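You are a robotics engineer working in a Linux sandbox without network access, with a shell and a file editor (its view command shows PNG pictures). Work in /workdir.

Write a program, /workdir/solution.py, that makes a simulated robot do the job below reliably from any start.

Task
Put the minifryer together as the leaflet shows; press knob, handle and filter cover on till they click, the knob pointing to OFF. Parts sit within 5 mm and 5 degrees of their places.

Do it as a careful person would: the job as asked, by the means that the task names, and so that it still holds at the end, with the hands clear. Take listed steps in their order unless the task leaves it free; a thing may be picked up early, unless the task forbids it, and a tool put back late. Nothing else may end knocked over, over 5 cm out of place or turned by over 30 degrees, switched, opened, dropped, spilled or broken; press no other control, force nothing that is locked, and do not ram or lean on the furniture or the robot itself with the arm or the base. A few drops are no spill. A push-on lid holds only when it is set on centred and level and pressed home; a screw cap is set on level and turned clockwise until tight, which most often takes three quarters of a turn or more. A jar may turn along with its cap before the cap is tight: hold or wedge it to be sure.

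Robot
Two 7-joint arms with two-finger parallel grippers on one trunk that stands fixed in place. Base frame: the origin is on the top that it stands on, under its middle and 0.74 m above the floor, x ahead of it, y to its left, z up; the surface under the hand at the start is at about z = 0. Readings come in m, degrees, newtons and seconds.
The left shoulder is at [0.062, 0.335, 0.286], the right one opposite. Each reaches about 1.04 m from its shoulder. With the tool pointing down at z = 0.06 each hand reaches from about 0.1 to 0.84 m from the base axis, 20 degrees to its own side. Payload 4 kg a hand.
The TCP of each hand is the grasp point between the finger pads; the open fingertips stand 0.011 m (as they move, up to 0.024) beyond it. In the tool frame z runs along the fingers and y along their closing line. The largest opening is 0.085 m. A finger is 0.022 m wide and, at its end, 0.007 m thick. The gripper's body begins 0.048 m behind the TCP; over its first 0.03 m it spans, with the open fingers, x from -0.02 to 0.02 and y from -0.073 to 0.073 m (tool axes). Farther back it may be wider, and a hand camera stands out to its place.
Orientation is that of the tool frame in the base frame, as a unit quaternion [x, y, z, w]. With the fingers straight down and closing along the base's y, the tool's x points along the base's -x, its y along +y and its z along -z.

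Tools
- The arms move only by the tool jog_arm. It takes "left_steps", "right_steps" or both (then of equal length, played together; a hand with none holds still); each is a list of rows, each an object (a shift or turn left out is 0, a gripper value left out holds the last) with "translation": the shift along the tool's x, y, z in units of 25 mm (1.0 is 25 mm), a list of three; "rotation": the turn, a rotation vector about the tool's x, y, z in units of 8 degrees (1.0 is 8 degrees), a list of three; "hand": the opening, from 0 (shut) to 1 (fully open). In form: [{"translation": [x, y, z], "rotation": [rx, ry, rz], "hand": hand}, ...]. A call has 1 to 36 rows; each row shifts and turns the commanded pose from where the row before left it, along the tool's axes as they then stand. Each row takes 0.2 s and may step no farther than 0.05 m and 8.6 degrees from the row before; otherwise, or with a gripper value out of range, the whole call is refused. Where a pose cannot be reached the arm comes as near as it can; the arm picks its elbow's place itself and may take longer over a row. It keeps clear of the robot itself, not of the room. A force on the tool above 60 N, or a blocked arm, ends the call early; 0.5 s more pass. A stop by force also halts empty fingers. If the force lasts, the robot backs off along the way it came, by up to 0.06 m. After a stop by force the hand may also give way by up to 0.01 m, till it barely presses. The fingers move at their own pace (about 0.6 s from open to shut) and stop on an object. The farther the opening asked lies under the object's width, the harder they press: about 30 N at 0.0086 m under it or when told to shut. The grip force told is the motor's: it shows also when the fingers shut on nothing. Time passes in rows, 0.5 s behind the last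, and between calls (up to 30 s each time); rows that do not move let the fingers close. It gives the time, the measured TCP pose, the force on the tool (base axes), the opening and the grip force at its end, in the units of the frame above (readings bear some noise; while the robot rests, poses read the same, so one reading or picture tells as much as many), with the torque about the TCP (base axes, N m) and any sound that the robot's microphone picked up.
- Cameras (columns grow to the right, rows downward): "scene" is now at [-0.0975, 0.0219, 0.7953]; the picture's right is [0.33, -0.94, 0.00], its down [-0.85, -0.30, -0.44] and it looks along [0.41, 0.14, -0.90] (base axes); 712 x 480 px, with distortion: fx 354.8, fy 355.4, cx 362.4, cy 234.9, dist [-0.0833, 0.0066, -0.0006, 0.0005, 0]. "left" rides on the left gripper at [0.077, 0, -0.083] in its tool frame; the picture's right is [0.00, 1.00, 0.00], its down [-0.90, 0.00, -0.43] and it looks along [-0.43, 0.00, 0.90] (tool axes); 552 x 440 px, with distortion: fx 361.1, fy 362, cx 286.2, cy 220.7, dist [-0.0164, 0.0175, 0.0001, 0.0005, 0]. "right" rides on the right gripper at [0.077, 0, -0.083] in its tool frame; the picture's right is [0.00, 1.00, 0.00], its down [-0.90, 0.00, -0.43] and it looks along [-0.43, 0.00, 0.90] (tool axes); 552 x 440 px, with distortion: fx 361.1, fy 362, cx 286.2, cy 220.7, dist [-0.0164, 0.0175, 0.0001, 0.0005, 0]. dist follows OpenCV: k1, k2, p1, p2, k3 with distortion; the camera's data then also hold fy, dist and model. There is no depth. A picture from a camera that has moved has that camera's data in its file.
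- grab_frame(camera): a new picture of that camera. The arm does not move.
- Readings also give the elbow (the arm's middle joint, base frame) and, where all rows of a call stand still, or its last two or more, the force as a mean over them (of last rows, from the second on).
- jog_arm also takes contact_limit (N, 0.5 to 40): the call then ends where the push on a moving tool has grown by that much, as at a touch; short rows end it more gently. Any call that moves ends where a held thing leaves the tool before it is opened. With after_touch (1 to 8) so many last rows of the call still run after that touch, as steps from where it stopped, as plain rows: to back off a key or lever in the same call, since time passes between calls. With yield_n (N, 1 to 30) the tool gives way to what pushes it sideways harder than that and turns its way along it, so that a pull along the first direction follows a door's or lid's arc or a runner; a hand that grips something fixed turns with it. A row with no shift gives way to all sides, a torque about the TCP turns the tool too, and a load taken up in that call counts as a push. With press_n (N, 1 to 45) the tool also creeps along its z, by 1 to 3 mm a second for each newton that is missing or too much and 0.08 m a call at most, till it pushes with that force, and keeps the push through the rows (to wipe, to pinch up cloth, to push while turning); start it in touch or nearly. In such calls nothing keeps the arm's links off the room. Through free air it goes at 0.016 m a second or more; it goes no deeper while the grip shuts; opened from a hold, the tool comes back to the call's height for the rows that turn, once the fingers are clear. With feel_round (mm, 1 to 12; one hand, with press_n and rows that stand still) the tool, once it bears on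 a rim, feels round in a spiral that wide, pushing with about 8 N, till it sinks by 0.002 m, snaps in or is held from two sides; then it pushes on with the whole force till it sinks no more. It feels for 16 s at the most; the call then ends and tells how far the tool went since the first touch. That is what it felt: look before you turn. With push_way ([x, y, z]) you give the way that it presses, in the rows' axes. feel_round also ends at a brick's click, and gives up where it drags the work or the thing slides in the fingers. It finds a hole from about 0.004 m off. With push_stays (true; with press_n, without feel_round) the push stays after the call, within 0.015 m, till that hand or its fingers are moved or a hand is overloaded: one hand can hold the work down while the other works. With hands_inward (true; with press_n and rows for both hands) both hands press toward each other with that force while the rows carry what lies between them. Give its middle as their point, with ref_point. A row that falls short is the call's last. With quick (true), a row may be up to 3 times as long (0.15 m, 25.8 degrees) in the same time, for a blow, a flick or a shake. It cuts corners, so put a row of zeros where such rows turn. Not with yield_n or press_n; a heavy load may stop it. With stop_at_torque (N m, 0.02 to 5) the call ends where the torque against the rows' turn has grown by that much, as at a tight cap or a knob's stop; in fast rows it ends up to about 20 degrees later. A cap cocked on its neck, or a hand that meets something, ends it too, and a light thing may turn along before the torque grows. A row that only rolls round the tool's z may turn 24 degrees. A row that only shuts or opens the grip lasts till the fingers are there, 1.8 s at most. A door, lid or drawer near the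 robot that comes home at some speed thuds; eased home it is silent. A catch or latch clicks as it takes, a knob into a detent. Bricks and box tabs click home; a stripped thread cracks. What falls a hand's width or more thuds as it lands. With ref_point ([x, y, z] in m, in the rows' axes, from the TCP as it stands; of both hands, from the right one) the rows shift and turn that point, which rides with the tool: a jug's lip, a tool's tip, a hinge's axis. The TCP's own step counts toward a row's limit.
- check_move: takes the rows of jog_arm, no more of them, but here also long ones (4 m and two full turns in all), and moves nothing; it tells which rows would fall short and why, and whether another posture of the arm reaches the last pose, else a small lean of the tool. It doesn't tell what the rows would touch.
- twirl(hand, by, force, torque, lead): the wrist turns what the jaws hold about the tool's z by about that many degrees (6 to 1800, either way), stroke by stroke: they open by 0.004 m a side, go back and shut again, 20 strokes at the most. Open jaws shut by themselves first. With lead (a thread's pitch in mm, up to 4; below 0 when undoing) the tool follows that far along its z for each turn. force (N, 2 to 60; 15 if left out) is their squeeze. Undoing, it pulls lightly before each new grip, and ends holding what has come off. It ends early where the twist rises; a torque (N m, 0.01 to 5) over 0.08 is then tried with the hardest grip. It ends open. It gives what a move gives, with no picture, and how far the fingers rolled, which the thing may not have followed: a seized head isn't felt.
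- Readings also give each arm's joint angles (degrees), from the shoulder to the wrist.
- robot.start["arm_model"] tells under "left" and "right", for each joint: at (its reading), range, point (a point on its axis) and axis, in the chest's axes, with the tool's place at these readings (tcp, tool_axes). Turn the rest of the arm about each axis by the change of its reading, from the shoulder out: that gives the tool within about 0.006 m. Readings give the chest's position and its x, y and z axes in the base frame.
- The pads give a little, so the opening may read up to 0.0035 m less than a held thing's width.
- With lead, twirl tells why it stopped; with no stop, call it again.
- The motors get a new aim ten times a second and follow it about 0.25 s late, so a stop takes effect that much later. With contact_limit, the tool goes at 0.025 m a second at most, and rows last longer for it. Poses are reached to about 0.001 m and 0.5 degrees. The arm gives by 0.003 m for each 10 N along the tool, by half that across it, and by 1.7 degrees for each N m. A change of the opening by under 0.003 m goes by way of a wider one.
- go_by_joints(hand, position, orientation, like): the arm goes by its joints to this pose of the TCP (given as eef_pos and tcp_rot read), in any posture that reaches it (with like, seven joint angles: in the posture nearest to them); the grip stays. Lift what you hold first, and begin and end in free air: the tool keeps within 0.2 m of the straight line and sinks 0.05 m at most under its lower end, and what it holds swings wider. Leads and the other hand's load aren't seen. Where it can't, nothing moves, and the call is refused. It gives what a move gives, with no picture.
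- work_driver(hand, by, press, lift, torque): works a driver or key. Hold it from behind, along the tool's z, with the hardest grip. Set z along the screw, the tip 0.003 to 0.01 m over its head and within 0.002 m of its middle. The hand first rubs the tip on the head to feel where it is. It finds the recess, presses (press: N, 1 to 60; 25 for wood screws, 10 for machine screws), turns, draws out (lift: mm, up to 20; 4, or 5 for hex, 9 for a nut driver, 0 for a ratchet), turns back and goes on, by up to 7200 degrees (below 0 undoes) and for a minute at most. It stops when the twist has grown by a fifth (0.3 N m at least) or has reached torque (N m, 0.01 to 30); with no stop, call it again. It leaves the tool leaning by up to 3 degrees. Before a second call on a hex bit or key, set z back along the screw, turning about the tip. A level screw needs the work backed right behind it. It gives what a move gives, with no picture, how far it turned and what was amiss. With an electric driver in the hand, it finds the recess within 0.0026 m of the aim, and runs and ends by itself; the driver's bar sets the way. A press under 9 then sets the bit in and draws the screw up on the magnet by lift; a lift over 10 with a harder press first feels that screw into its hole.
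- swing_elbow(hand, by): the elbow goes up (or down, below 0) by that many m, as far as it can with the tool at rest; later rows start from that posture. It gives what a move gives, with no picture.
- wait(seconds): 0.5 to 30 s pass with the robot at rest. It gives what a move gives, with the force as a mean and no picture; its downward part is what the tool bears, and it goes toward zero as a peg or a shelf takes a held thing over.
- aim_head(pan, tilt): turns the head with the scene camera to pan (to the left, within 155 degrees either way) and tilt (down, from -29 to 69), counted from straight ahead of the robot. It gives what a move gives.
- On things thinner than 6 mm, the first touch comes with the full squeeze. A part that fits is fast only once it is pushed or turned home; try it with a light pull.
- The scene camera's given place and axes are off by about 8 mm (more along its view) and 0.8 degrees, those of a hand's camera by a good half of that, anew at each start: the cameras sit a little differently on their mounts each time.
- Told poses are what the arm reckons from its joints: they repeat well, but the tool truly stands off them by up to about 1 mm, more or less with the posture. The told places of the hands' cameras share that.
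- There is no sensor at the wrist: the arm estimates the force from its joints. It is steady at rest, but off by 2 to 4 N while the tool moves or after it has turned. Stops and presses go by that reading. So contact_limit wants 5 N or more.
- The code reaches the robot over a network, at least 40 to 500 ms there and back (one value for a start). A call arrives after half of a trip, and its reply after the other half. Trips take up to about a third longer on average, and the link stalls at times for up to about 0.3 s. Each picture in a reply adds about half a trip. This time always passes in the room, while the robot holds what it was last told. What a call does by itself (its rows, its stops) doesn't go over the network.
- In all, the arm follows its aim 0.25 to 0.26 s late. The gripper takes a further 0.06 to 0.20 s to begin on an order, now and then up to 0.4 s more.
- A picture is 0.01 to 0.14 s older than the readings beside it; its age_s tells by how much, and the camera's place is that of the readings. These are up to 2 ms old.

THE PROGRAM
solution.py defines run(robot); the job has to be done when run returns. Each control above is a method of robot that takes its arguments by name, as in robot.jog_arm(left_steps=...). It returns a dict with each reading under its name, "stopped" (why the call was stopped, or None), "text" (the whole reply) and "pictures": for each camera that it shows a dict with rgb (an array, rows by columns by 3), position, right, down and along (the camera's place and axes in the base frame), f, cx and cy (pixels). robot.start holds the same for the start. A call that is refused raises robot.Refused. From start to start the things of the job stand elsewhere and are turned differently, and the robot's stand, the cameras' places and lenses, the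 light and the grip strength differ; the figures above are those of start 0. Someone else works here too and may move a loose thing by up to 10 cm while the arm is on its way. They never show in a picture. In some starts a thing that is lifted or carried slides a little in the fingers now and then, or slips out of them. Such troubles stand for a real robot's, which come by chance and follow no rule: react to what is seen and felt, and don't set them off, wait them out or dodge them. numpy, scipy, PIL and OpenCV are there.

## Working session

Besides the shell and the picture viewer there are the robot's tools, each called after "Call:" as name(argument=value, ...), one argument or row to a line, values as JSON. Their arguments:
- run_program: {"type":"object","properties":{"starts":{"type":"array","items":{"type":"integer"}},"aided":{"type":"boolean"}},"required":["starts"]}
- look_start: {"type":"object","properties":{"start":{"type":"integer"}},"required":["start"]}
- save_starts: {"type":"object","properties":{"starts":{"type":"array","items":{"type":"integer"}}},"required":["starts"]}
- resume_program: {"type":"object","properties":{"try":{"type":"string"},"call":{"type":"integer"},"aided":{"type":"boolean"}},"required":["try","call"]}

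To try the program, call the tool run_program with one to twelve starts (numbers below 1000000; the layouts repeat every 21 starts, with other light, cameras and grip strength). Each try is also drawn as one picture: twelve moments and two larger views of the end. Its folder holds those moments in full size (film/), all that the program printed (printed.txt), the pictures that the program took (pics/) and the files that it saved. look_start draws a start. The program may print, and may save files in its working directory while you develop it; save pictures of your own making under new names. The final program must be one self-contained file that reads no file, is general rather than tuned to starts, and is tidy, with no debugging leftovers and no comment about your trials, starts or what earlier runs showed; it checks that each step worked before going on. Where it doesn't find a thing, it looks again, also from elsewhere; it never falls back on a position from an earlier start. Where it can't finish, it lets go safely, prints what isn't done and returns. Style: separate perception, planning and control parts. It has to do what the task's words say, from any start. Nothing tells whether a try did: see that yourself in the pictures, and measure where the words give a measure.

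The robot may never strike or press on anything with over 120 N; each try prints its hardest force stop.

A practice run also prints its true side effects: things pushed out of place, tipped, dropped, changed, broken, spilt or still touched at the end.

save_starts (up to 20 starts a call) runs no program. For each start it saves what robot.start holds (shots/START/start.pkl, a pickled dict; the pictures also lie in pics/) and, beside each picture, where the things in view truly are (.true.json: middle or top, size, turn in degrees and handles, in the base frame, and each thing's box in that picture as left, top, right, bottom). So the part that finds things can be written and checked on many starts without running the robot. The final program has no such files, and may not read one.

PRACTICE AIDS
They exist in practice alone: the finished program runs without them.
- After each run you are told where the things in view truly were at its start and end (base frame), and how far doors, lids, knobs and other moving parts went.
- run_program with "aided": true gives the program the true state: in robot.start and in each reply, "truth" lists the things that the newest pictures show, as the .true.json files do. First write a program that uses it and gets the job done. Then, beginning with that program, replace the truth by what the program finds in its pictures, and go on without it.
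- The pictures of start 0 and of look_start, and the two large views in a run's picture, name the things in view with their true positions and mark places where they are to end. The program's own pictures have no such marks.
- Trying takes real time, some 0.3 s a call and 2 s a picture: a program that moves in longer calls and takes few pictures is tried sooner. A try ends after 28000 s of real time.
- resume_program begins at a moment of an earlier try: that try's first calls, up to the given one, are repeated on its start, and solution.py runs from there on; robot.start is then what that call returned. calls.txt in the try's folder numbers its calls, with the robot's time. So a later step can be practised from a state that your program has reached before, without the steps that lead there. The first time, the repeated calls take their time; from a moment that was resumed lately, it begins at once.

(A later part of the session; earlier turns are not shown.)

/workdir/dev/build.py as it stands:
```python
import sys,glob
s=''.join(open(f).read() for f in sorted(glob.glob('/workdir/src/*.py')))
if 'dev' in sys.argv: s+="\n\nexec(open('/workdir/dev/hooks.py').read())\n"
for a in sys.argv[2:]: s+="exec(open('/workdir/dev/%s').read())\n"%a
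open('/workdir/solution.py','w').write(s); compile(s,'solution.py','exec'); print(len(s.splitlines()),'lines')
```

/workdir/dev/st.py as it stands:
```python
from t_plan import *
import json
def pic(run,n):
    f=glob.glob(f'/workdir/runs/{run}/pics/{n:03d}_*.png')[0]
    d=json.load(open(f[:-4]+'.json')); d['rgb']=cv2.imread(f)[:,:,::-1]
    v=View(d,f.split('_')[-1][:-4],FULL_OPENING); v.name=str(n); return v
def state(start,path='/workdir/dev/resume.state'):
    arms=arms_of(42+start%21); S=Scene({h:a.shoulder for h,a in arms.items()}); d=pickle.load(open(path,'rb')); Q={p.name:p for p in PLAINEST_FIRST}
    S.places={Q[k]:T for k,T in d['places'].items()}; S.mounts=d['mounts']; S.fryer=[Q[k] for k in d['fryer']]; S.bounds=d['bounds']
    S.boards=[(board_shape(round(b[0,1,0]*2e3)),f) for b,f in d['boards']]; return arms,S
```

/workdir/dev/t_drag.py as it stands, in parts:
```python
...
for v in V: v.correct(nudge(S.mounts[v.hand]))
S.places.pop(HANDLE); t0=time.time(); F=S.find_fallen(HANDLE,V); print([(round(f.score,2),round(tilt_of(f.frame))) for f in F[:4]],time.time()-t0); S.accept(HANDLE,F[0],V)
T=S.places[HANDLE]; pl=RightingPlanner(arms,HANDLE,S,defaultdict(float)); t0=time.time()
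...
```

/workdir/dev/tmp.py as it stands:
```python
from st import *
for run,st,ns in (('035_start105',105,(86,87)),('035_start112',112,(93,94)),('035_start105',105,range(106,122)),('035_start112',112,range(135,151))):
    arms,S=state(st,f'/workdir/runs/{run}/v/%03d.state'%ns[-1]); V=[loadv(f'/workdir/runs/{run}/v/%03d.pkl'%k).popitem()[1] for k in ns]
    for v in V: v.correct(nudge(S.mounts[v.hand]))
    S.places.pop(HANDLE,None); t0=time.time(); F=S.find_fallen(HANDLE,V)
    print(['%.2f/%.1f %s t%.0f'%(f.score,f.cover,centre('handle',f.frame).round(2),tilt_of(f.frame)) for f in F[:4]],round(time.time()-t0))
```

```bash
cd /workdir && python dev/build.py && wc -l solution.py && sed -n 1,640p solution.py
```

```text
2248 lines
2248 solution.py
"""Assembles the minifryer in the leaflet's order.

The file has five parts: geometry, models, perception, planning and control.
Poses are 4 x 4 matrices in metres; the models are drawn in millimetres.
"""
import itertools
from collections import defaultdict
from contextlib import suppress
from copy import copy
from dataclasses import dataclass, replace
from functools import cached_property, lru_cache

import cv2
import numpy as np
from scipy.linalg import block_diag
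from scipy.spatial.transform import Rotation

# ======================================================================
# Geometry
# ======================================================================

MM = 0.001
X, Y, Z = np.eye(3)


def unit(v):
    return v / np.maximum(np.linalg.norm(v, axis=-1, keepdims=True), 1e-12)


def dot(a, b):
    return np.einsum("...i,...i->...", a, b)


def pose(rotation=np.eye(3), position=(0, 0, 0)):
    result = np.eye(4)
    result[:3, :3] = rotation
    result[:3, 3] = position
    return result


def shift(x=0.0, y=0.0, z=0.0):
    return pose(position=(x, y, z))


def turn(axis, degrees):
    return pose(Rotation.from_rotvec(np.radians(degrees) * np.asarray(axis, float)).as_matrix())


def inverse(frame):
    return pose(frame[:3, :3].T, -frame[:3, :3].T @ frame[:3, 3])


def apply(frame, points):
    return np.asarray(points) @ frame[:3, :3].T + frame[:3, 3]


def nudge(step):
    """The pose that shifts by step[:3] and turns by the rotation vector step[3:6]."""
    return pose(Rotation.from_rotvec(step[3:6]).as_matrix(), step[:3])


def step_between(a, b):
    """The step for which a @ nudge(step) is b."""
    change = inverse(a) @ b
    return np.r_[change[:3, 3], Rotation.from_matrix(change[:3, :3]).as_rotvec()]


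def gap(a, b):
    """The distance (m) and the angle (degrees) between two poses."""
    step = step_between(a, b)
    return np.linalg.norm(step[:3]), np.degrees(np.linalg.norm(step[3:]))


def yaw_of(frame):
    return np.degrees(np.arctan2(frame[1, 0] - frame[0, 1], frame[0, 0] + frame[1, 1]))


def tilt_of(frame):
    return np.degrees(np.arccos(np.clip(frame[2, 2], -1, 1)))


def wrap(degrees):
    return (degrees + 180) % 360 - 180


def level(frame):
    return shift(*frame[:3, 3]) @ turn(Z, yaw_of(frame))


def box_corners(boxes):
    """The eight corners of each box; a box is a pair of lowest and highest corner."""
    picks = np.array(list(itertools.product((0, 1), repeat=3)))
    return np.asarray(boxes)[:, picks, np.arange(3)]


def separation(boxes_a, frame_a, boxes_b, frame_b):
    """The least gap between two sets of boxes; below 0 by as much as they overlap."""
    axes_a, axes_b = frame_a[:3, :3].T, frame_b[:3, :3].T
    crossed = np.cross(axes_a[:, None], axes_b).reshape(9, 3)
    axes = np.concatenate([axes_a, axes_b, unit(crossed[dot(crossed, crossed) > 1e-6])])
    (middle_a, half_a), (middle_b, half_b) = (
        (apply(frame, boxes.mean(axis=1)) @ axes.T, np.ptp(boxes, axis=1) / 2 @ np.abs(axes @ frame[:3, :3]).T)
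        for boxes, frame in ((boxes_a, frame_a), (boxes_b, frame_b)))
    return (np.abs(middle_a[:, None] - middle_b) - half_a[:, None] - half_b).max(axis=2).min()


def extent(boxes, frame):
    """The lowest and the highest x, y and z that the boxes reach."""
    corners = apply(frame, box_corners(boxes))
    return corners.min(axis=(0, 1)), corners.max(axis=(0, 1))


def rays_blocked(eye, points, boxes):
    """For each point and box, whether the box lies between the eye and the point."""
    rays = points - eye
    scale = 1 / np.where(np.abs(rays) < 1e-9, 1e-9, rays).T.copy()[..., None]
    low, high = ((boxes[:, end] - eye).T.copy()[:, None] * scale for end in (0, 1))
    enter, leave = np.minimum(low, high).max(axis=0), np.maximum(low, high).min(axis=0)
    reach = 1 - 0.8 * MM / np.linalg.norm(rays, axis=1, keepdims=True)
    return (enter < leave) & (enter < reach) & (leave > 0)


# ======================================================================
# Models
# ======================================================================

ANY, DARK, LIGHT, RED, PALE = range(5)  # how the inside of an edge differs from its outside
OUTLINE, CREASE, PAINT, WIRE = range(4)  # why an edge shows


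def rounded_rectangle(xs, ys, corner, spacing):
    """Points along a rounded rectangle at z = 0, and their outward normals."""
    centres = np.array([[xs[1] - corner, ys[1] - corner, 0], [xs[0] + corner, ys[1] - corner, 0],
                        [xs[0] + corner, ys[0] + corner, 0], [xs[1] - corner, ys[0] + corner, 0]])
    points, normals = [], []
    for side in range(4):
        a, b = centres[side], centres[(side + 1) % 4]
        count = round(corner * np.pi / 2 / spacing)
        places = [(a, side + (i + 0.5) / count) for i in range(count)]
        count = round(np.linalg.norm(b - a) / spacing)
        places += [(a + (b - a) * (i + 0.5) / count, side + 1) for i in range(count)]
        for centre, quarters in places:
            normals.append(np.cos(quarters * np.pi / 2) * X + np.sin(quarters * np.pi / 2) * Y)
            points.append(centre + corner * normals[-1])
    return np.array(points), np.array(normals)


class Shape:
    """A rigid thing: samples of the edges that show in pictures, and boxes that fill it.

    An edge is a strip of a cylinder (of radius 0 if it is sharp) between two faces.
    """

    def __init__(self, spacing):
        self.spacing = spacing
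        self.edges = {}
        self.boxes = np.zeros((0, 2, 3))
        self.opaque = np.zeros(0, bool)
        self.mesh = np.zeros((0, 3))  # points amid a dense field of edges
        self.halo = 0.0  # how far beyond its boxes it hides or blurs the edges of other things

    def box(self, xs, ys, zs, opaque=True):
        self.boxes = np.concatenate([self.boxes, [np.sort([xs, ys, zs]).T * MM]])
        self.opaque = np.append(self.opaque, opaque)
        return len(self.boxes) - 1

    def add(self, points, tangent, face_a, face_b, radius, kind, look, owner=-1):
        count = len(points)
        vectors = dict(point=points * MM, tangent=tangent, face_a=face_a, face_b=face_b)
        scalars = dict(radius=radius * MM, kind=kind, look=look, owner=owner)
        new = {key: np.broadcast_to(value, (count, 3)) for key, value in vectors.items()}
        new.update({key: np.full(count, value) for key, value in scalars.items()})
        self.edges = {key: np.concatenate([self.edges.get(key, value[:0]), value]) for key, value in new.items()}

    def line(self, a, b, face_a, face_b, radius, kind, look, owner=-1):
        a, b = np.array(a, float), np.array(b, float)
        count = max(1, round(np.linalg.norm(b - a) / self.spacing))
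        points = a + np.outer((np.arange(count) + 0.5) / count, b - a)
        self.add(points, unit(b - a), face_a, face_b, radius, kind, look, owner)

    def ring(self, xs, ys, z, corner, kind, look, radius=0, up=1, owner=-1):
        """A level edge round a rounded rectangle."""
        points, normals = rounded_rectangle(xs, ys, corner, self.spacing)
        points = points - radius * normals + (z - up * radius) * Z
        self.add(points, np.cross(Z, normals), up * Z, normals, radius, kind, look, owner)

    def block(self, xs, ys, zs, look, radius=0, corner=0, kind=OUTLINE, solid=True, ends=(-1, 1)):
        """An upright prism with its edges rounded by radius and its corners by corner."""
        corner = max(corner, radius)
        inset = 0.3 * corner * np.array([1, -1])
        owner = self.box(xs + inset, ys + inset, zs) if solid else -1
        for up in ends:
            self.ring(xs, ys, zs[max(up, 0)], corner, kind, look, radius, up, owner=owner)
        for sx, sy in itertools.product((-1, 1), repeat=2):
            x, y = xs[max(sx, 0)] - sx * corner, ys[max(sy, 0)] - sy * corner
            self.line((x, y, zs[0] + radius), (x, y, zs[1] - radius), sx * X, sy * Y, corner, OUTLINE, look, owner)

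    def walls(self, xs, ys, zs, thickness, opaque=True):
        for end, inward in ((0, thickness), (1, -thickness)):
            self.box((xs[end], xs[end] + inward), ys, zs, opaque)
            self.box(xs, (ys[end], ys[end] + inward), zs, opaque)

    def post(self, x, y, radius, zs):
        for wide, deep in ((1, 0.4), (0.92, 0.71), (0.71, 0.92), (0.4, 1)):
            self.box(span(wide * radius, x), span(deep * radius, y), zs)

    def tub(self, half_x, half_y, zs, corner, thickness):
        """Walls round the origin, with a post in each rounded corner."""
        for side in (-1, 1):
            self.box((side * half_x, side * (half_x - thickness)), span(half_y - 0.75 * corner), zs)
            self.box(span(half_x - 0.75 * corner), (side * half_y, side * (half_y - thickness)), zs)
            for end in (-1, 1):
                post = 0.3 * corner + np.array([0, 0.7 * thickness])
                self.box(side * (half_x - post), end * (half_y - post), zs)

    def spot(self, x, y, z, radius, look, up=1):
        self.ring(span(radius, x), span(radius, y), z, radius, PAINT, look, up=up)

    def loop(self, xs, ys, z, stroke):
        """A white oval of the lettering."""
        corner = 0.49 * min(np.ptp(xs), np.ptp(ys))
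        self.ring(xs, ys, z, corner, PAINT, LIGHT)
        self.ring(xs - span(stroke), ys - span(stroke), z, corner - stroke, PAINT, DARK)

    def wire(self, corners, radius, bend):
        """A bent rod, whose bends take up the length bend on each side of a corner."""
        corners = np.array(corners, float)
        for a, b in zip(corners, corners[1:]):
            along = unit(b - a) * bend
            owner = self.box(*np.c_[np.minimum(a, b) - radius, np.maximum(a, b) + radius], opaque=False)
            self.line(a + along, b - along, Z, Z, radius, WIRE, ANY, owner)
            self.line(b - along, a + along, Z, Z, radius, WIRE, ANY, owner)

    def hoop(self, xs, ys, z, corner, radius):
        points, normals = rounded_rectangle(xs, ys, corner, self.spacing)
        for side in (-1, 1):
            self.add(points + z * Z, side * np.cross(Z, normals), Z, Z, radius, WIRE, ANY)

    @cached_property
    def bounds(self):
        return np.array([self.boxes[:, 0].min(axis=0), self.boxes[:, 1].max(axis=0)])

    @property
    def small(self):
        return np.ptp(self.bounds, axis=0).max() < 0.12

    @lru_cache
    def top_view(self, rest):
        """How the shape looks from above when it is tipped round x and y by the angles of rest.

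        Gives its pose on the ground at the origin, some 70 points on its upper edges, and their directions.
        """
        frame = turn(X, rest[0]) @ turn(Y, rest[1])
        low, high = extent(self.boxes, frame)
        frame = shift(*-(low + high)[:2] / 2, -low[2]) @ frame
        up, edges = frame[2, :3], self.edges
        points, tangent = self.contours(10 * up)[0], edges["tangent"] @ frame[:3, :3].T
        widened = self.boxes[self.opaque] + span(4 * MM)[:, None] * (np.abs(up) < 0.1)
        hidden = rays_blocked(10 * up, points + 6 * MM * up, widened).any(axis=1)
        upward = np.maximum(edges["face_a"] @ up, edges["face_b"] @ up * (edges["kind"] != PAINT)) > 0.6
        index = np.flatnonzero((upward | (edges["kind"] == WIRE)) & (np.abs(tangent[:, 2]) < 0.7) & ~hidden)
        picked, distance = [index[0]], np.inf
        for _ in range(min(len(index), 70) - 1):
            distance = np.minimum(distance, np.linalg.norm(points[index] - points[picked[-1]], axis=1))
            picked.append(index[distance.argmax()])
        return frame, apply(frame, points[picked]), np.degrees(np.arctan2(tangent[picked, 1], tangent[picked, 0]))

    def contours(self, eye):
        """Each edge sample as seen from eye: its point, outward direction, look and whether it shows."""
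        edges = self.edges
        kind, face_a, face_b = edges["kind"], edges["face_a"], edges["face_b"]
        sight = unit(eye - edges["point"])
        facing_a, facing_b = dot(face_a, sight), dot(face_b, sight)
        outward = unit(np.cross(edges["tangent"], sight))
        away = np.where((kind == PAINT)[:, None], face_b, face_a + face_b)
        outward[(kind != WIRE) & (dot(outward, away) < 0)] *= -1
        outline = (kind <= CREASE) & (facing_a * facing_b < 0)
        crease = (kind == CREASE) & (np.minimum(facing_a, facing_b) > 0.2)
        shows = outline | crease | (kind == WIRE) | ((kind == PAINT) & (facing_a > 0.2))
        shows &= np.abs(dot(edges["tangent"], sight)) < 0.95
        bulge = np.where(crease[:, None], unit(away), outward)
        points = edges["point"] + edges["radius"][:, None] * bulge
        return points, outward, np.where(crease, ANY, edges["look"]), shows


def span(half, centre=0):
    return np.array([centre - half, centre + half])


def merge(things, frame):
    """One shape, given in the frame, from (shape, pose) pairs that stand parallel to it."""
    whole, pieces = Shape(0), []
    for shape, place in things:
        into, points, owner = inverse(frame) @ place, shape.edges["point"], shape.edges["owner"]
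        clear = np.ones(len(points), bool)
        for other, its_place in things:
            if other.halo and other is not shape:
                offsets = np.abs(apply(inverse(its_place) @ place, points)[:, None] - other.boxes.mean(axis=1))
                clear &= (offsets - np.ptp(other.boxes, axis=1) / 2).max(axis=2).min(axis=1) > 2 * other.halo
        piece = dict(shape.edges, point=apply(into, points), owner=np.where(owner < 0, -1, owner + len(whole.boxes)))
        pieces.append({key: values[clear] for key, values in piece.items()})
        whole.boxes = np.concatenate([whole.boxes, shape.boxes + into[:3, 3]])
        whole.opaque = np.append(whole.opaque, shape.opaque)
    whole.edges = {key: np.concatenate([piece[key] for piece in pieces]) for key in pieces[0]}
    return whole


# Every part stands on z = 0 of its own frame. In the finished fryer all frames are
# parallel, with +y toward the control head and -x toward its OFF mark.

def housing_shape():
    shape = Shape(5)
    shape.hoop(span(81.8), span(86.7), 117.3, 14.0, 1.7)
    shape.block(span(83), span(88), (14, 116), ANY, corner=9.5, solid=False, ends=())
    shape.tub(82, 87, (8, 117), 14, 2)
    shape.block(span(85.5), span(90.5), (0, 14.0), DARK, radius=3, corner=5.0)
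    shape.spacing = 3
    shape.block(span(20.0), (-127.9, -88), (97.0, 124.0), DARK, radius=4.7)
    socket = span(34.5), (87, 136.2), (8.0, 100.0)
    shape.block(*socket, DARK, solid=False, ends=(1,))
    shape.walls(*socket, 3)
    return shape


def pan_shape():
    shape = Shape(2.5)
    flange = span(84.0), span(89.0), (98.8, 99.8)
    shape.block(*flange, DARK, corner=22.0, solid=False)
    shape.ring(span(72.9), span(77.9), flange[2][1], 11.2, PAINT, ANY)
    shape.spacing = 5
    shape.block(span(72.3), span(77.3), (0, 96), ANY, radius=4.0, corner=12.0, solid=False, ends=(-1,))
    shape.ring(span(69.8), span(74.4), 6.0, 4, PAINT, ANY)
    for x in span(67.0):
        shape.line((x, -65, 2.1), (x, 65, 2.1), Z, X, 0, PAINT, ANY)
    shape.tub(83, 88, (98, 99), 22, 9)
    shape.tub(74, 79, (40, 98), 13, 1)
    shape.tub(74, 79, (39, 40), 13, 4)
    shape.tub(71.5, 76.5, (3, 40), 6, 1)
    shape.box(span(70.5), span(75.5), (1, 2))
    shape.halo = 3 * MM
    return shape


def head_shape():
    shape = Shape(4)
    waist, top = 71.0, 146.0
    shape.block(span(49.6), span(22.7), (waist, top), DARK, radius=4.7)
    shape.block(span(29.0), span(17.8, -0.6), (0, waist), DARK, radius=1.5, ends=(-1,))
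    riser, back, arm, floor = 20.0, -46.0, 98.5, 4.5
    wide, narrow, tip = 54.0, 20.0, -172.6
    half = [(riser, -20, arm), (riser, back, arm), (riser, back, floor), (wide, -64.0, floor),
            (wide, tip, floor), (narrow, tip, floor), (narrow, -86.0, floor)]
    shape.wire(half + [(-x, y, z) for x, y, z in reversed(half)], 2.5, 8)
    shape.spacing = 2
    shaft = 2.8
    shape.block(span(shaft), span(shaft), (top, 154.0), ANY, corner=shaft, ends=(1,))
    shape.spot(40.4, -11.2, top + 0.5, 2.7, RED)
    shape.spacing, ink = 1.2, top + 0.3
    shape.loop((-35.6, -29.9), (-2.9, 3.2), ink, 1.3)
    for x in (-28.9, -23.9):
        shape.ring((x, x + 1.3), (-2.6, 3.0), ink, 0, PAINT, LIGHT)
        for y, out in ((3.0, Y), (2.0, -Y), (0.3, Y), (-0.7, -Y)):
            shape.line((x + 2, y, ink), (x + 5, y, ink), Z, out, 0, PAINT, LIGHT)
    shape.ring((20.8, 22.7), (-3.4, 3.4), ink, 0, PAINT, LIGHT)
    shape.loop((24.7, 29.5), (-1.2, 3.7), ink, 1.5)
    shape.loop((30.4, 35.2), (-3.4, 3.7), ink, 1.5)
    shape.loop((19.1, 22.8), (12.2, 17.1), ink, 1.3)
    return shape


def knob_shape():
    shape = Shape(2)
    disc, waist, top = 16.0, 10.3, 22.3
    shape.block(span(disc), span(disc), (0, waist), RED, radius=1.2, corner=disc)
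    shape.block(span(15.0), span(6.0), (waist, top), RED, radius=2.5, ends=(1,))
    shape.spacing = 1
    shape.spot(0, 0, 0, 3.0, DARK, up=-1)
    shape.ring((-13.5, -1.9), span(1.2), top, 0, PAINT, PALE)
    return shape


def basket_shape():
    shape = Shape(4)
    shape.hoop(span(63.0), span(63.0), 60.5, 10.8, 1.0)
    shape.walls(span(64), span(64), (0, 60), 4, opaque=False)
    shape.box(span(60), span(60), (0, 2), opaque=False)
    shape.mesh = np.array(list(itertools.product(range(-54, 55, 27), range(-54, 55, 27), (8, 56)))) * MM
    shape.spacing = 2
    strap, root, tip, under, deck = span(10.8), -62.8, -121.8, 89.0, 91.0
    shape.block(strap, (root - 2.0, root), (64, under), ANY, ends=())
    shape.block(strap, (tip, root), (under, deck), ANY)
    shape.block(span(7.0), span(5.0, -108.0), (deck, 103.3), ANY, radius=2.0, ends=(1,))
    return shape


def handle_shape():
    shape = Shape(3)
    top = 18.0
    shape.block(span(12.8), (-84.7, 11.7), (0, top), DARK, radius=2.5)
    shape.spacing = 2
    shape.spot(0, 0, top + 0.7, 6.9, RED)
    shape.ring(span(7.2), span(5.1), 0, 0, PAINT, DARK, up=-1)
    return shape


def lid_shape():
    shape = Shape(5)
    deck = 26.0
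    shape.block(span(83.1), span(88.1), (6.7, deck), ANY, kind=CREASE)
    shape.box(span(70), span(75), (0, 6), opaque=False)
    shape.spacing = 3
    shape.block(span(40.0), span(8.0, -8.0), (deck, 52.0), DARK, radius=4.2, ends=(1,))
    shape.ring(span(50.0), (-76.0, -30.0), deck + 0.6, 0, PAINT, DARK)
    vent, wide, deep, wall, mouth, top = 52.0, 33.0, 23.0, 3.0, 12.0, 35.5
    for sx in (-1, 1):
        owner = shape.box((sx * wide, sx * (wide - wall)), span(deep, vent), (deck, top))
        for z, up in ((deck, -Z), (top, Z)):
            for x, y, out in ((wide, deep, sx * X), (wide - wall, deep - wall, -sx * X)):
                shape.line((sx * x, vent - y, z), (sx * x, vent + y, z), up, out, 0, OUTLINE, DARK, owner)
        for sy in (-1, 1):
            owner = shape.box((sx * mouth, sx * wide), (vent + sy * deep, vent + sy * (deep - wall)), (deck, top))
            for z, up in ((deck, -Z), (top, Z)):
                for x, y, out in ((wide, deep, sy * Y), (wide - wall, deep - wall, -sy * Y)):
                    ends = (sx * mouth, vent + sy * y, z), (sx * x, vent + sy * y, z)
                    shape.line(*ends, up, out, 0, OUTLINE, DARK, owner)
    for slot in range(-5, 6, 2):
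        shape.ring(span(2.5, slot * 4.2), span(14.2, vent), deck + 0.4, 2, PAINT, DARK)
    return shape


def filter_shape():
    shape = Shape(2)
    shape.block(span(28.2), span(18.2), (0, 8.6), ANY, kind=CREASE)
    return shape


def cover_shape():
    shape = Shape(3)
    top = 13.0
    shape.block(span(36.0), span(26.0), (11, top), ANY, kind=CREASE, ends=(1,))
    shape.block(span(36.0), span(26.0), (0, 11), ANY, corner=3.0, ends=(-1,))
    shape.ring(span(33.6), span(23.6), 0, 0, PAINT, DARK, up=-1)
    for slot in range(-5, 6, 2):
        shape.ring(span(2.6, slot * 4.2), span(14.4), top + 0.7, 2, PAINT, DARK)
    return shape


BOARD_THICKNESS = 8 * MM


def board_shape(width):
    shape = Shape(10)
    shape.block(span(width / 2), span(170), (0, BOARD_THICKNESS / MM), ANY, kind=CREASE, ends=(1,))
    return shape


CAMERA_MOUNT = pose(np.array([[0, -0.9026, -0.4305], [1, 0, 0], [0, -0.4305, 0.9026]]), (0.077, 0, -0.083))
FULL_OPENING = 0.085
TIP_BOXES, FINGER_BOXES = 4, 16  # how many of the hand's boxes make up its fingertips, and its fingers


def fingertip(opening):
    """How far the fingertips stand beyond the TCP at this opening."""
    return np.sqrt(0.0575 ** 2 - (opening / 2 - 0.0057) ** 2) - 0.033


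@lru_cache(64)
def gripper_boxes(opening):
    """Boxes that hold the hand, in the tool frame, from the fingertips to the wrist."""
    half, tip = opening / 2 / MM, fingertip(opening) / MM
    knuckle = 62 + half / 7
    finger = [(span(11), (half, half + 7), (tip - 38, tip)),
              (span(8), (half + 7, half + 13), (tip - 38, tip - 5)),
              (span(19), (half + 3, half + 20), (tip - 54, tip - 37)),
              (span(14), (half + 18, half + 31), (tip - 56, tip - 43))]
    for share in (0.25, 0.5, 0.75, 1):
        outer = half + 31 + share * (knuckle - half - 31)
        inner = (half + 3) * (1 - share)
        finger.append((span(19), (inner, max(outer + 3, half + 26)), (tip - 62 - 36 * share, tip - 46 - 34 * share)))
    hand = Shape(1)
    for xs, ys, zs in finger:
        for side in (-1, 1):
            hand.box(xs, side * np.array(ys), zs)
    hand.box(span(20), span(30), (-100, -48))
    hand.post(0, 0, 39, (-350, -95))
    hand.box((-56, -30), span(18), (-122, -82))
    hand.box((66, 102), span(13), (-114, -79))
    hand.box((38, 70), span(5), (-126, -100))
    hand.box((38, 82), span(46), (-175, -138))
    return hand.boxes


def stand_shape(shoulders):
    """Boxes that hold the mast of the scene camera and the columns of the arms."""
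    stand = Shape(1)
    stand.box((-80, 40), span(55), (0, 100))
    stand.box((-100, 60), span(30), (80, 170))
    stand.box((-200, 10), span(30), (100, 900))
    for x, y, z in np.array(shoulders) / MM:
        stand.post(x, y, 46, (0, z))
        stand.post(x, y, 56, span(50, z))
    return stand


RIM = np.array([78.5, 0, 99]) * MM  # the middle of the pan's flange on one side


@dataclass(eq=False, repr=False)
class Grip:
    """Tool poses in a part's frame: as the part is taken, as it hangs in the fingers, as it is left."""
    take: np.ndarray
    hold: np.ndarray
    leave: np.ndarray
    width: float
    cost: float
    play: float = 6 * MM  # between each open finger and the part
    seats: bool = True  # whether it is fit for putting the part on its seat, or only for moving it


def pinch(point, yaw, width, lean):
    """The tool pose with the lowest corner of the fingertips at the height of the point.

    At yaw 0 the fingers close along y; the hand leans about that line.
    """
    tips = np.array(point) * MM + 11 * MM * abs(np.sin(np.radians(lean))) * Z
    return shift(*tips) @ turn(Z, yaw) @ turn(Y, lean) @ shift(z=fingertip(width * MM)) @ turn(Y, 180)


def pinches(point, yaw, width, costs=(0, 0), seat_lean=30):
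    """The grips on two parallel faces of a part, with the camera on either side and at several leans."""
    return [Grip(*[pinch(point, yaw + side, width, lean)] * 3, width * MM, cost + (lean / 17) ** 2,
                 seats=abs(lean) <= seat_lean)
            for side, cost in zip((0, 180), costs) for lean in range(-50, 51, 10)]


def rim_grips():
    """The pan is held by its flange, and hangs from it till its wall rests on the outer fingertip.

    A deep grip hooks the flange over the outer pad. It needs less slant, but does not fit into the housing.
    """
    grips = []
    for side, yaw, lean in itertools.product((0, 180), (90, -90), (0, -15, 15)):
        rim, fingers = turn(Z, side) @ shift(*RIM), pinch((0, 0, -30), yaw, 10.7, lean)
        tools = [rim @ turn(Y, slant) @ fingers for slant in (17, 18.5, 0)]
        grips.append(Grip(*tools, 10.7 * MM, abs(lean) / 5, play=12 * MM))
    for side, yaw, slant in itertools.product((0, 90, 180, 270), (90, -90), (8, 0)):
        rim, fingers = turn(Z, side) @ shift(*RIM) @ shift(5 * MM * bool(side % 180)), pinch((0, 0, -50), yaw, 8, 0)
        tools = [rim @ turn(Y, angle) @ fingers for angle in (slant, 8, 8)]
        grips.append(Grip(*tools, 8 * MM, (8 - slant) / 8, play=12 * MM, seats=False))
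    return grips


@dataclass(eq=False, repr=False)
class Part:
    name: str
    shape: Shape
    threshold: float  # the score at which it counts as seen
    host: "Part" = None  # what it is put on
    seat: np.ndarray = None  # its place in the host's frame
    grips: list = ()  # for when it stands upright
    holds: list = ()  # for when it lies anyhow: a point between two faces, their normal and their distance
    rests: tuple = ()  # the turns round x and y in which it may lie after a fall, besides upright
    floor: float = None  # the height of a level face that fallen parts may come to lie on
    entry: float = 0.0  # how far above its seat it first meets the host
    drop: float = 0.0  # how far above its seat the fingers are stopped, and let go
    shy: float = 0.0  # how far in front of its seat it comes down, to pass the control head
    slack: float = np.inf  # off its seat by more than this, it is shifted to the middle
    pecks: list = ((0, 0),)  # the spots, in mm from its seat, at which it is tried
    twins: tuple = (0,)  # the turns that leave it the same
    lookalike: int = 90  # turned by multiples of this, it may be mistaken for itself
    clicks: bool = False
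    rolls: bool = False  # whether it could roll off the table after a long fall


HOUSING = Part("housing", housing_shape(), 0.48)
PAN = Part("pan", pan_shape(), 0.5, HOUSING, shift(z=21 * MM),
           grips=rim_grips(),
           holds=[((side * 78.5, 0, 78), X, 10.7) for side in (-1, 1)]
           + [((0, side * 83.5, 78), Y, 10.7) for side in (-1, 1)],
           rests=((84, 0), (0, 84)), floor=3 * MM, entry=103 * MM, slack=1.6 * MM, twins=(0, 180))
HEAD = Part("control head", head_shape(), 0.5, HOUSING, shift(0, 113 * MM, 28 * MM),
            grips=pinches((0, 0, 113), 0, 46),
            holds=[((x, 0, z), Y, 46) for x in (-15, 0, 15) for z in (90, 118)] + [((0, 0, 50), X, 58)],
            rests=((-90, 0), (0, 90), (0, -90)), entry=94 * MM, slack=3.2 * MM)
KNOB = Part("knob", knob_shape(), 0.45, HEAD, shift(z=146.5 * MM),
            grips=pinches((0, 0, 11.5), 0, 12),
            holds=[((0, 0, 5), apply(turn(Z, yaw), X), 32) for yaw in range(0, 180, 30)],
            rests=((180, 0), (135, 0), (-135, 0), (90, 0), (-90, 0), (0, 95), (0, -95)),
            entry=8 * MM, lookalike=20, clicks=True, rolls=True)
BASKET = Part("basket", basket_shape(), 0.5, HOUSING, shift(0, -4.5 * MM, 35 * MM),
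              grips=pinches((0, -77, 82), 90, 22, seat_lean=10),
              holds=[((0, y, 89), X, 22) for y in (-77, -108)],
              rests=((-90, 0), (0, 90), (0, -90), (166, 0)), floor=2 * MM, entry=87 * MM, drop=4 * MM)
HANDLE = Part("handle", handle_shape(), 0.62, BASKET, shift(0, -108 * MM, 91.5 * MM),
              grips=pinches((0, -3, 3), 90, 26, costs=(5, 0)) + pinches((0, -36, 3), 90, 26, seat_lean=-1)
              + pinches((0, -70, 3), 90, 26, costs=(1, 1), seat_lean=-1),
              holds=[((0, y, 9), *faces) for y in (-3, -36, -70) for faces in ((X, 26), (Z, 18))],
              rests=((0, 180), (0, 90), (0, -90)), entry=12 * MM, slack=2.8 * MM, clicks=True,
              pecks=sorted(itertools.product((0, 1.8, -1.8), (0, 1.8, -1.8, 3.6, -3.6)), key=np.linalg.norm))
LID = Part("lid", lid_shape(), 0.6, HOUSING, shift(z=114 * MM),
           grips=pinches((0, -8, 31), 0, 16),
           holds=[((0, -8, 39), Y, 16)],
           floor=26 * MM, entry=8 * MM, shy=6 * MM, slack=2.5 * MM)
FILTER = Part("filter", filter_shape(), 0.55, LID, shift(0, 52 * MM, 26 * MM),
              grips=pinches((0, 0, 3), 90, 57, seat_lean=20) + pinches((0, 0, 3), 0, 37, costs=(2, 2), seat_lean=20),
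              holds=[((0, 0, 4.3), X, 57), ((-15, 0, 4.3), Y, 37), ((15, 0, 4.3), Y, 37)],
              entry=10 * MM, drop=6.5 * MM, twins=(0, 180))
COVER = Part("filter cover", cover_shape(), 0.66, LID, shift(0, 52 * MM, 26 * MM),
             grips=pinches((0, 0, 3), 90, 72),
             holds=[((0, 0, 6.5), X, 72)] + [((x, 0, 6.5), Y, 52) for x in (-20, 0, 20)],
             rests=((180, 0), (90, 0), (0, 90)), entry=10 * MM, twins=(0, 180), clicks=True)

STEPS = PAN, HEAD, KNOB, BASKET, HANDLE, LID, FILTER, COVER
AFTER_HANDLE = STEPS[STEPS.index(HANDLE) + 1:]
PLAINEST_FIRST = LID, HOUSING, PAN, HEAD, BASKET, COVER, HANDLE, KNOB, FILTER


# ======================================================================
# Perception
# ======================================================================

# Rows: brightness, redness and blueness from red, green and blue.
CHANNELS = np.float32([[0.3, 0.5, 0.2], [0.8, -0.6, -0.2], [-0.4, -0.2, 0.6]])
BLOOM = 0.7  # how much the bright side of a blurred edge spills over the dark one


class View:
    """A picture with its camera's pose, its lens and its gradients."""

    def __init__(self, picture, hand, opening):
        self.rgb = np.ascontiguousarray(picture["rgb"], np.uint8)
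        self.hand, self.opening = hand, opening
        self.focal = np.array([picture["f"], picture.get("fy", picture["f"])])
        self.centre = np.array([picture["cx"], picture["cy"]])
        self.distortion = np.array(picture.get("dist", np.zeros(5)), float)
        axes = np.array([picture["right"], picture["down"], picture["along"]]).T
        self.told = pose(Rotation.from_matrix(axes).as_matrix(), picture["position"])
        self.tool = self.told @ inverse(CAMERA_MOUNT)
        self.colours = cv2.GaussianBlur(self.rgb.astype(np.float32) @ CHANNELS.T, (0, 0), 0.7)
        self.slopes = [cv2.Scharr(self.colours, -1, *order, scale=1 / 32) for order in ((1, 0), (0, 1))]
```

```bash
cd /workdir/dev && sed -i 's/S.places.pop(HANDLE);/S.places.pop(HANDLE,None);/' tmp.py && timeout 550 python tmp.py
```

```text
['0.56/1.6 [ 0.4  -0.04  0.04] t85', '0.54/1.3 [ 0.39 -0.04  0.04] t83', '0.53/1.7 [ 0.4  -0.02  0.05] t95', '0.52/1.3 [ 0.4  -0.03  0.04] t83'] 7
['0.51/0.9 [0.36 0.1  0.06] t69', '0.51/1.0 [0.39 0.08 0.08] t106', '0.49/1.9 [ 0.35 -0.11  0.05] t93', '0.48/2.0 [ 0.35 -0.11  0.05] t96'] 7
['0.60/6.7 [ 0.39 -0.04  0.04] t95', '0.60/6.7 [ 0.39 -0.04  0.04] t95', '0.60/6.8 [ 0.39 -0.04  0.04] t95', '0.60/6.8 [ 0.39 -0.04  0.04] t95'] 44
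['0.55/2.0 [ 0.54 -0.82  0.03] t85', '0.54/2.0 [ 0.54 -0.81  0.03] t84', '0.53/1.8 [ 0.54 -0.82  0.03] t91', '0.53/1.8 [ 0.54 -0.82  0.03] t89'] 42
```

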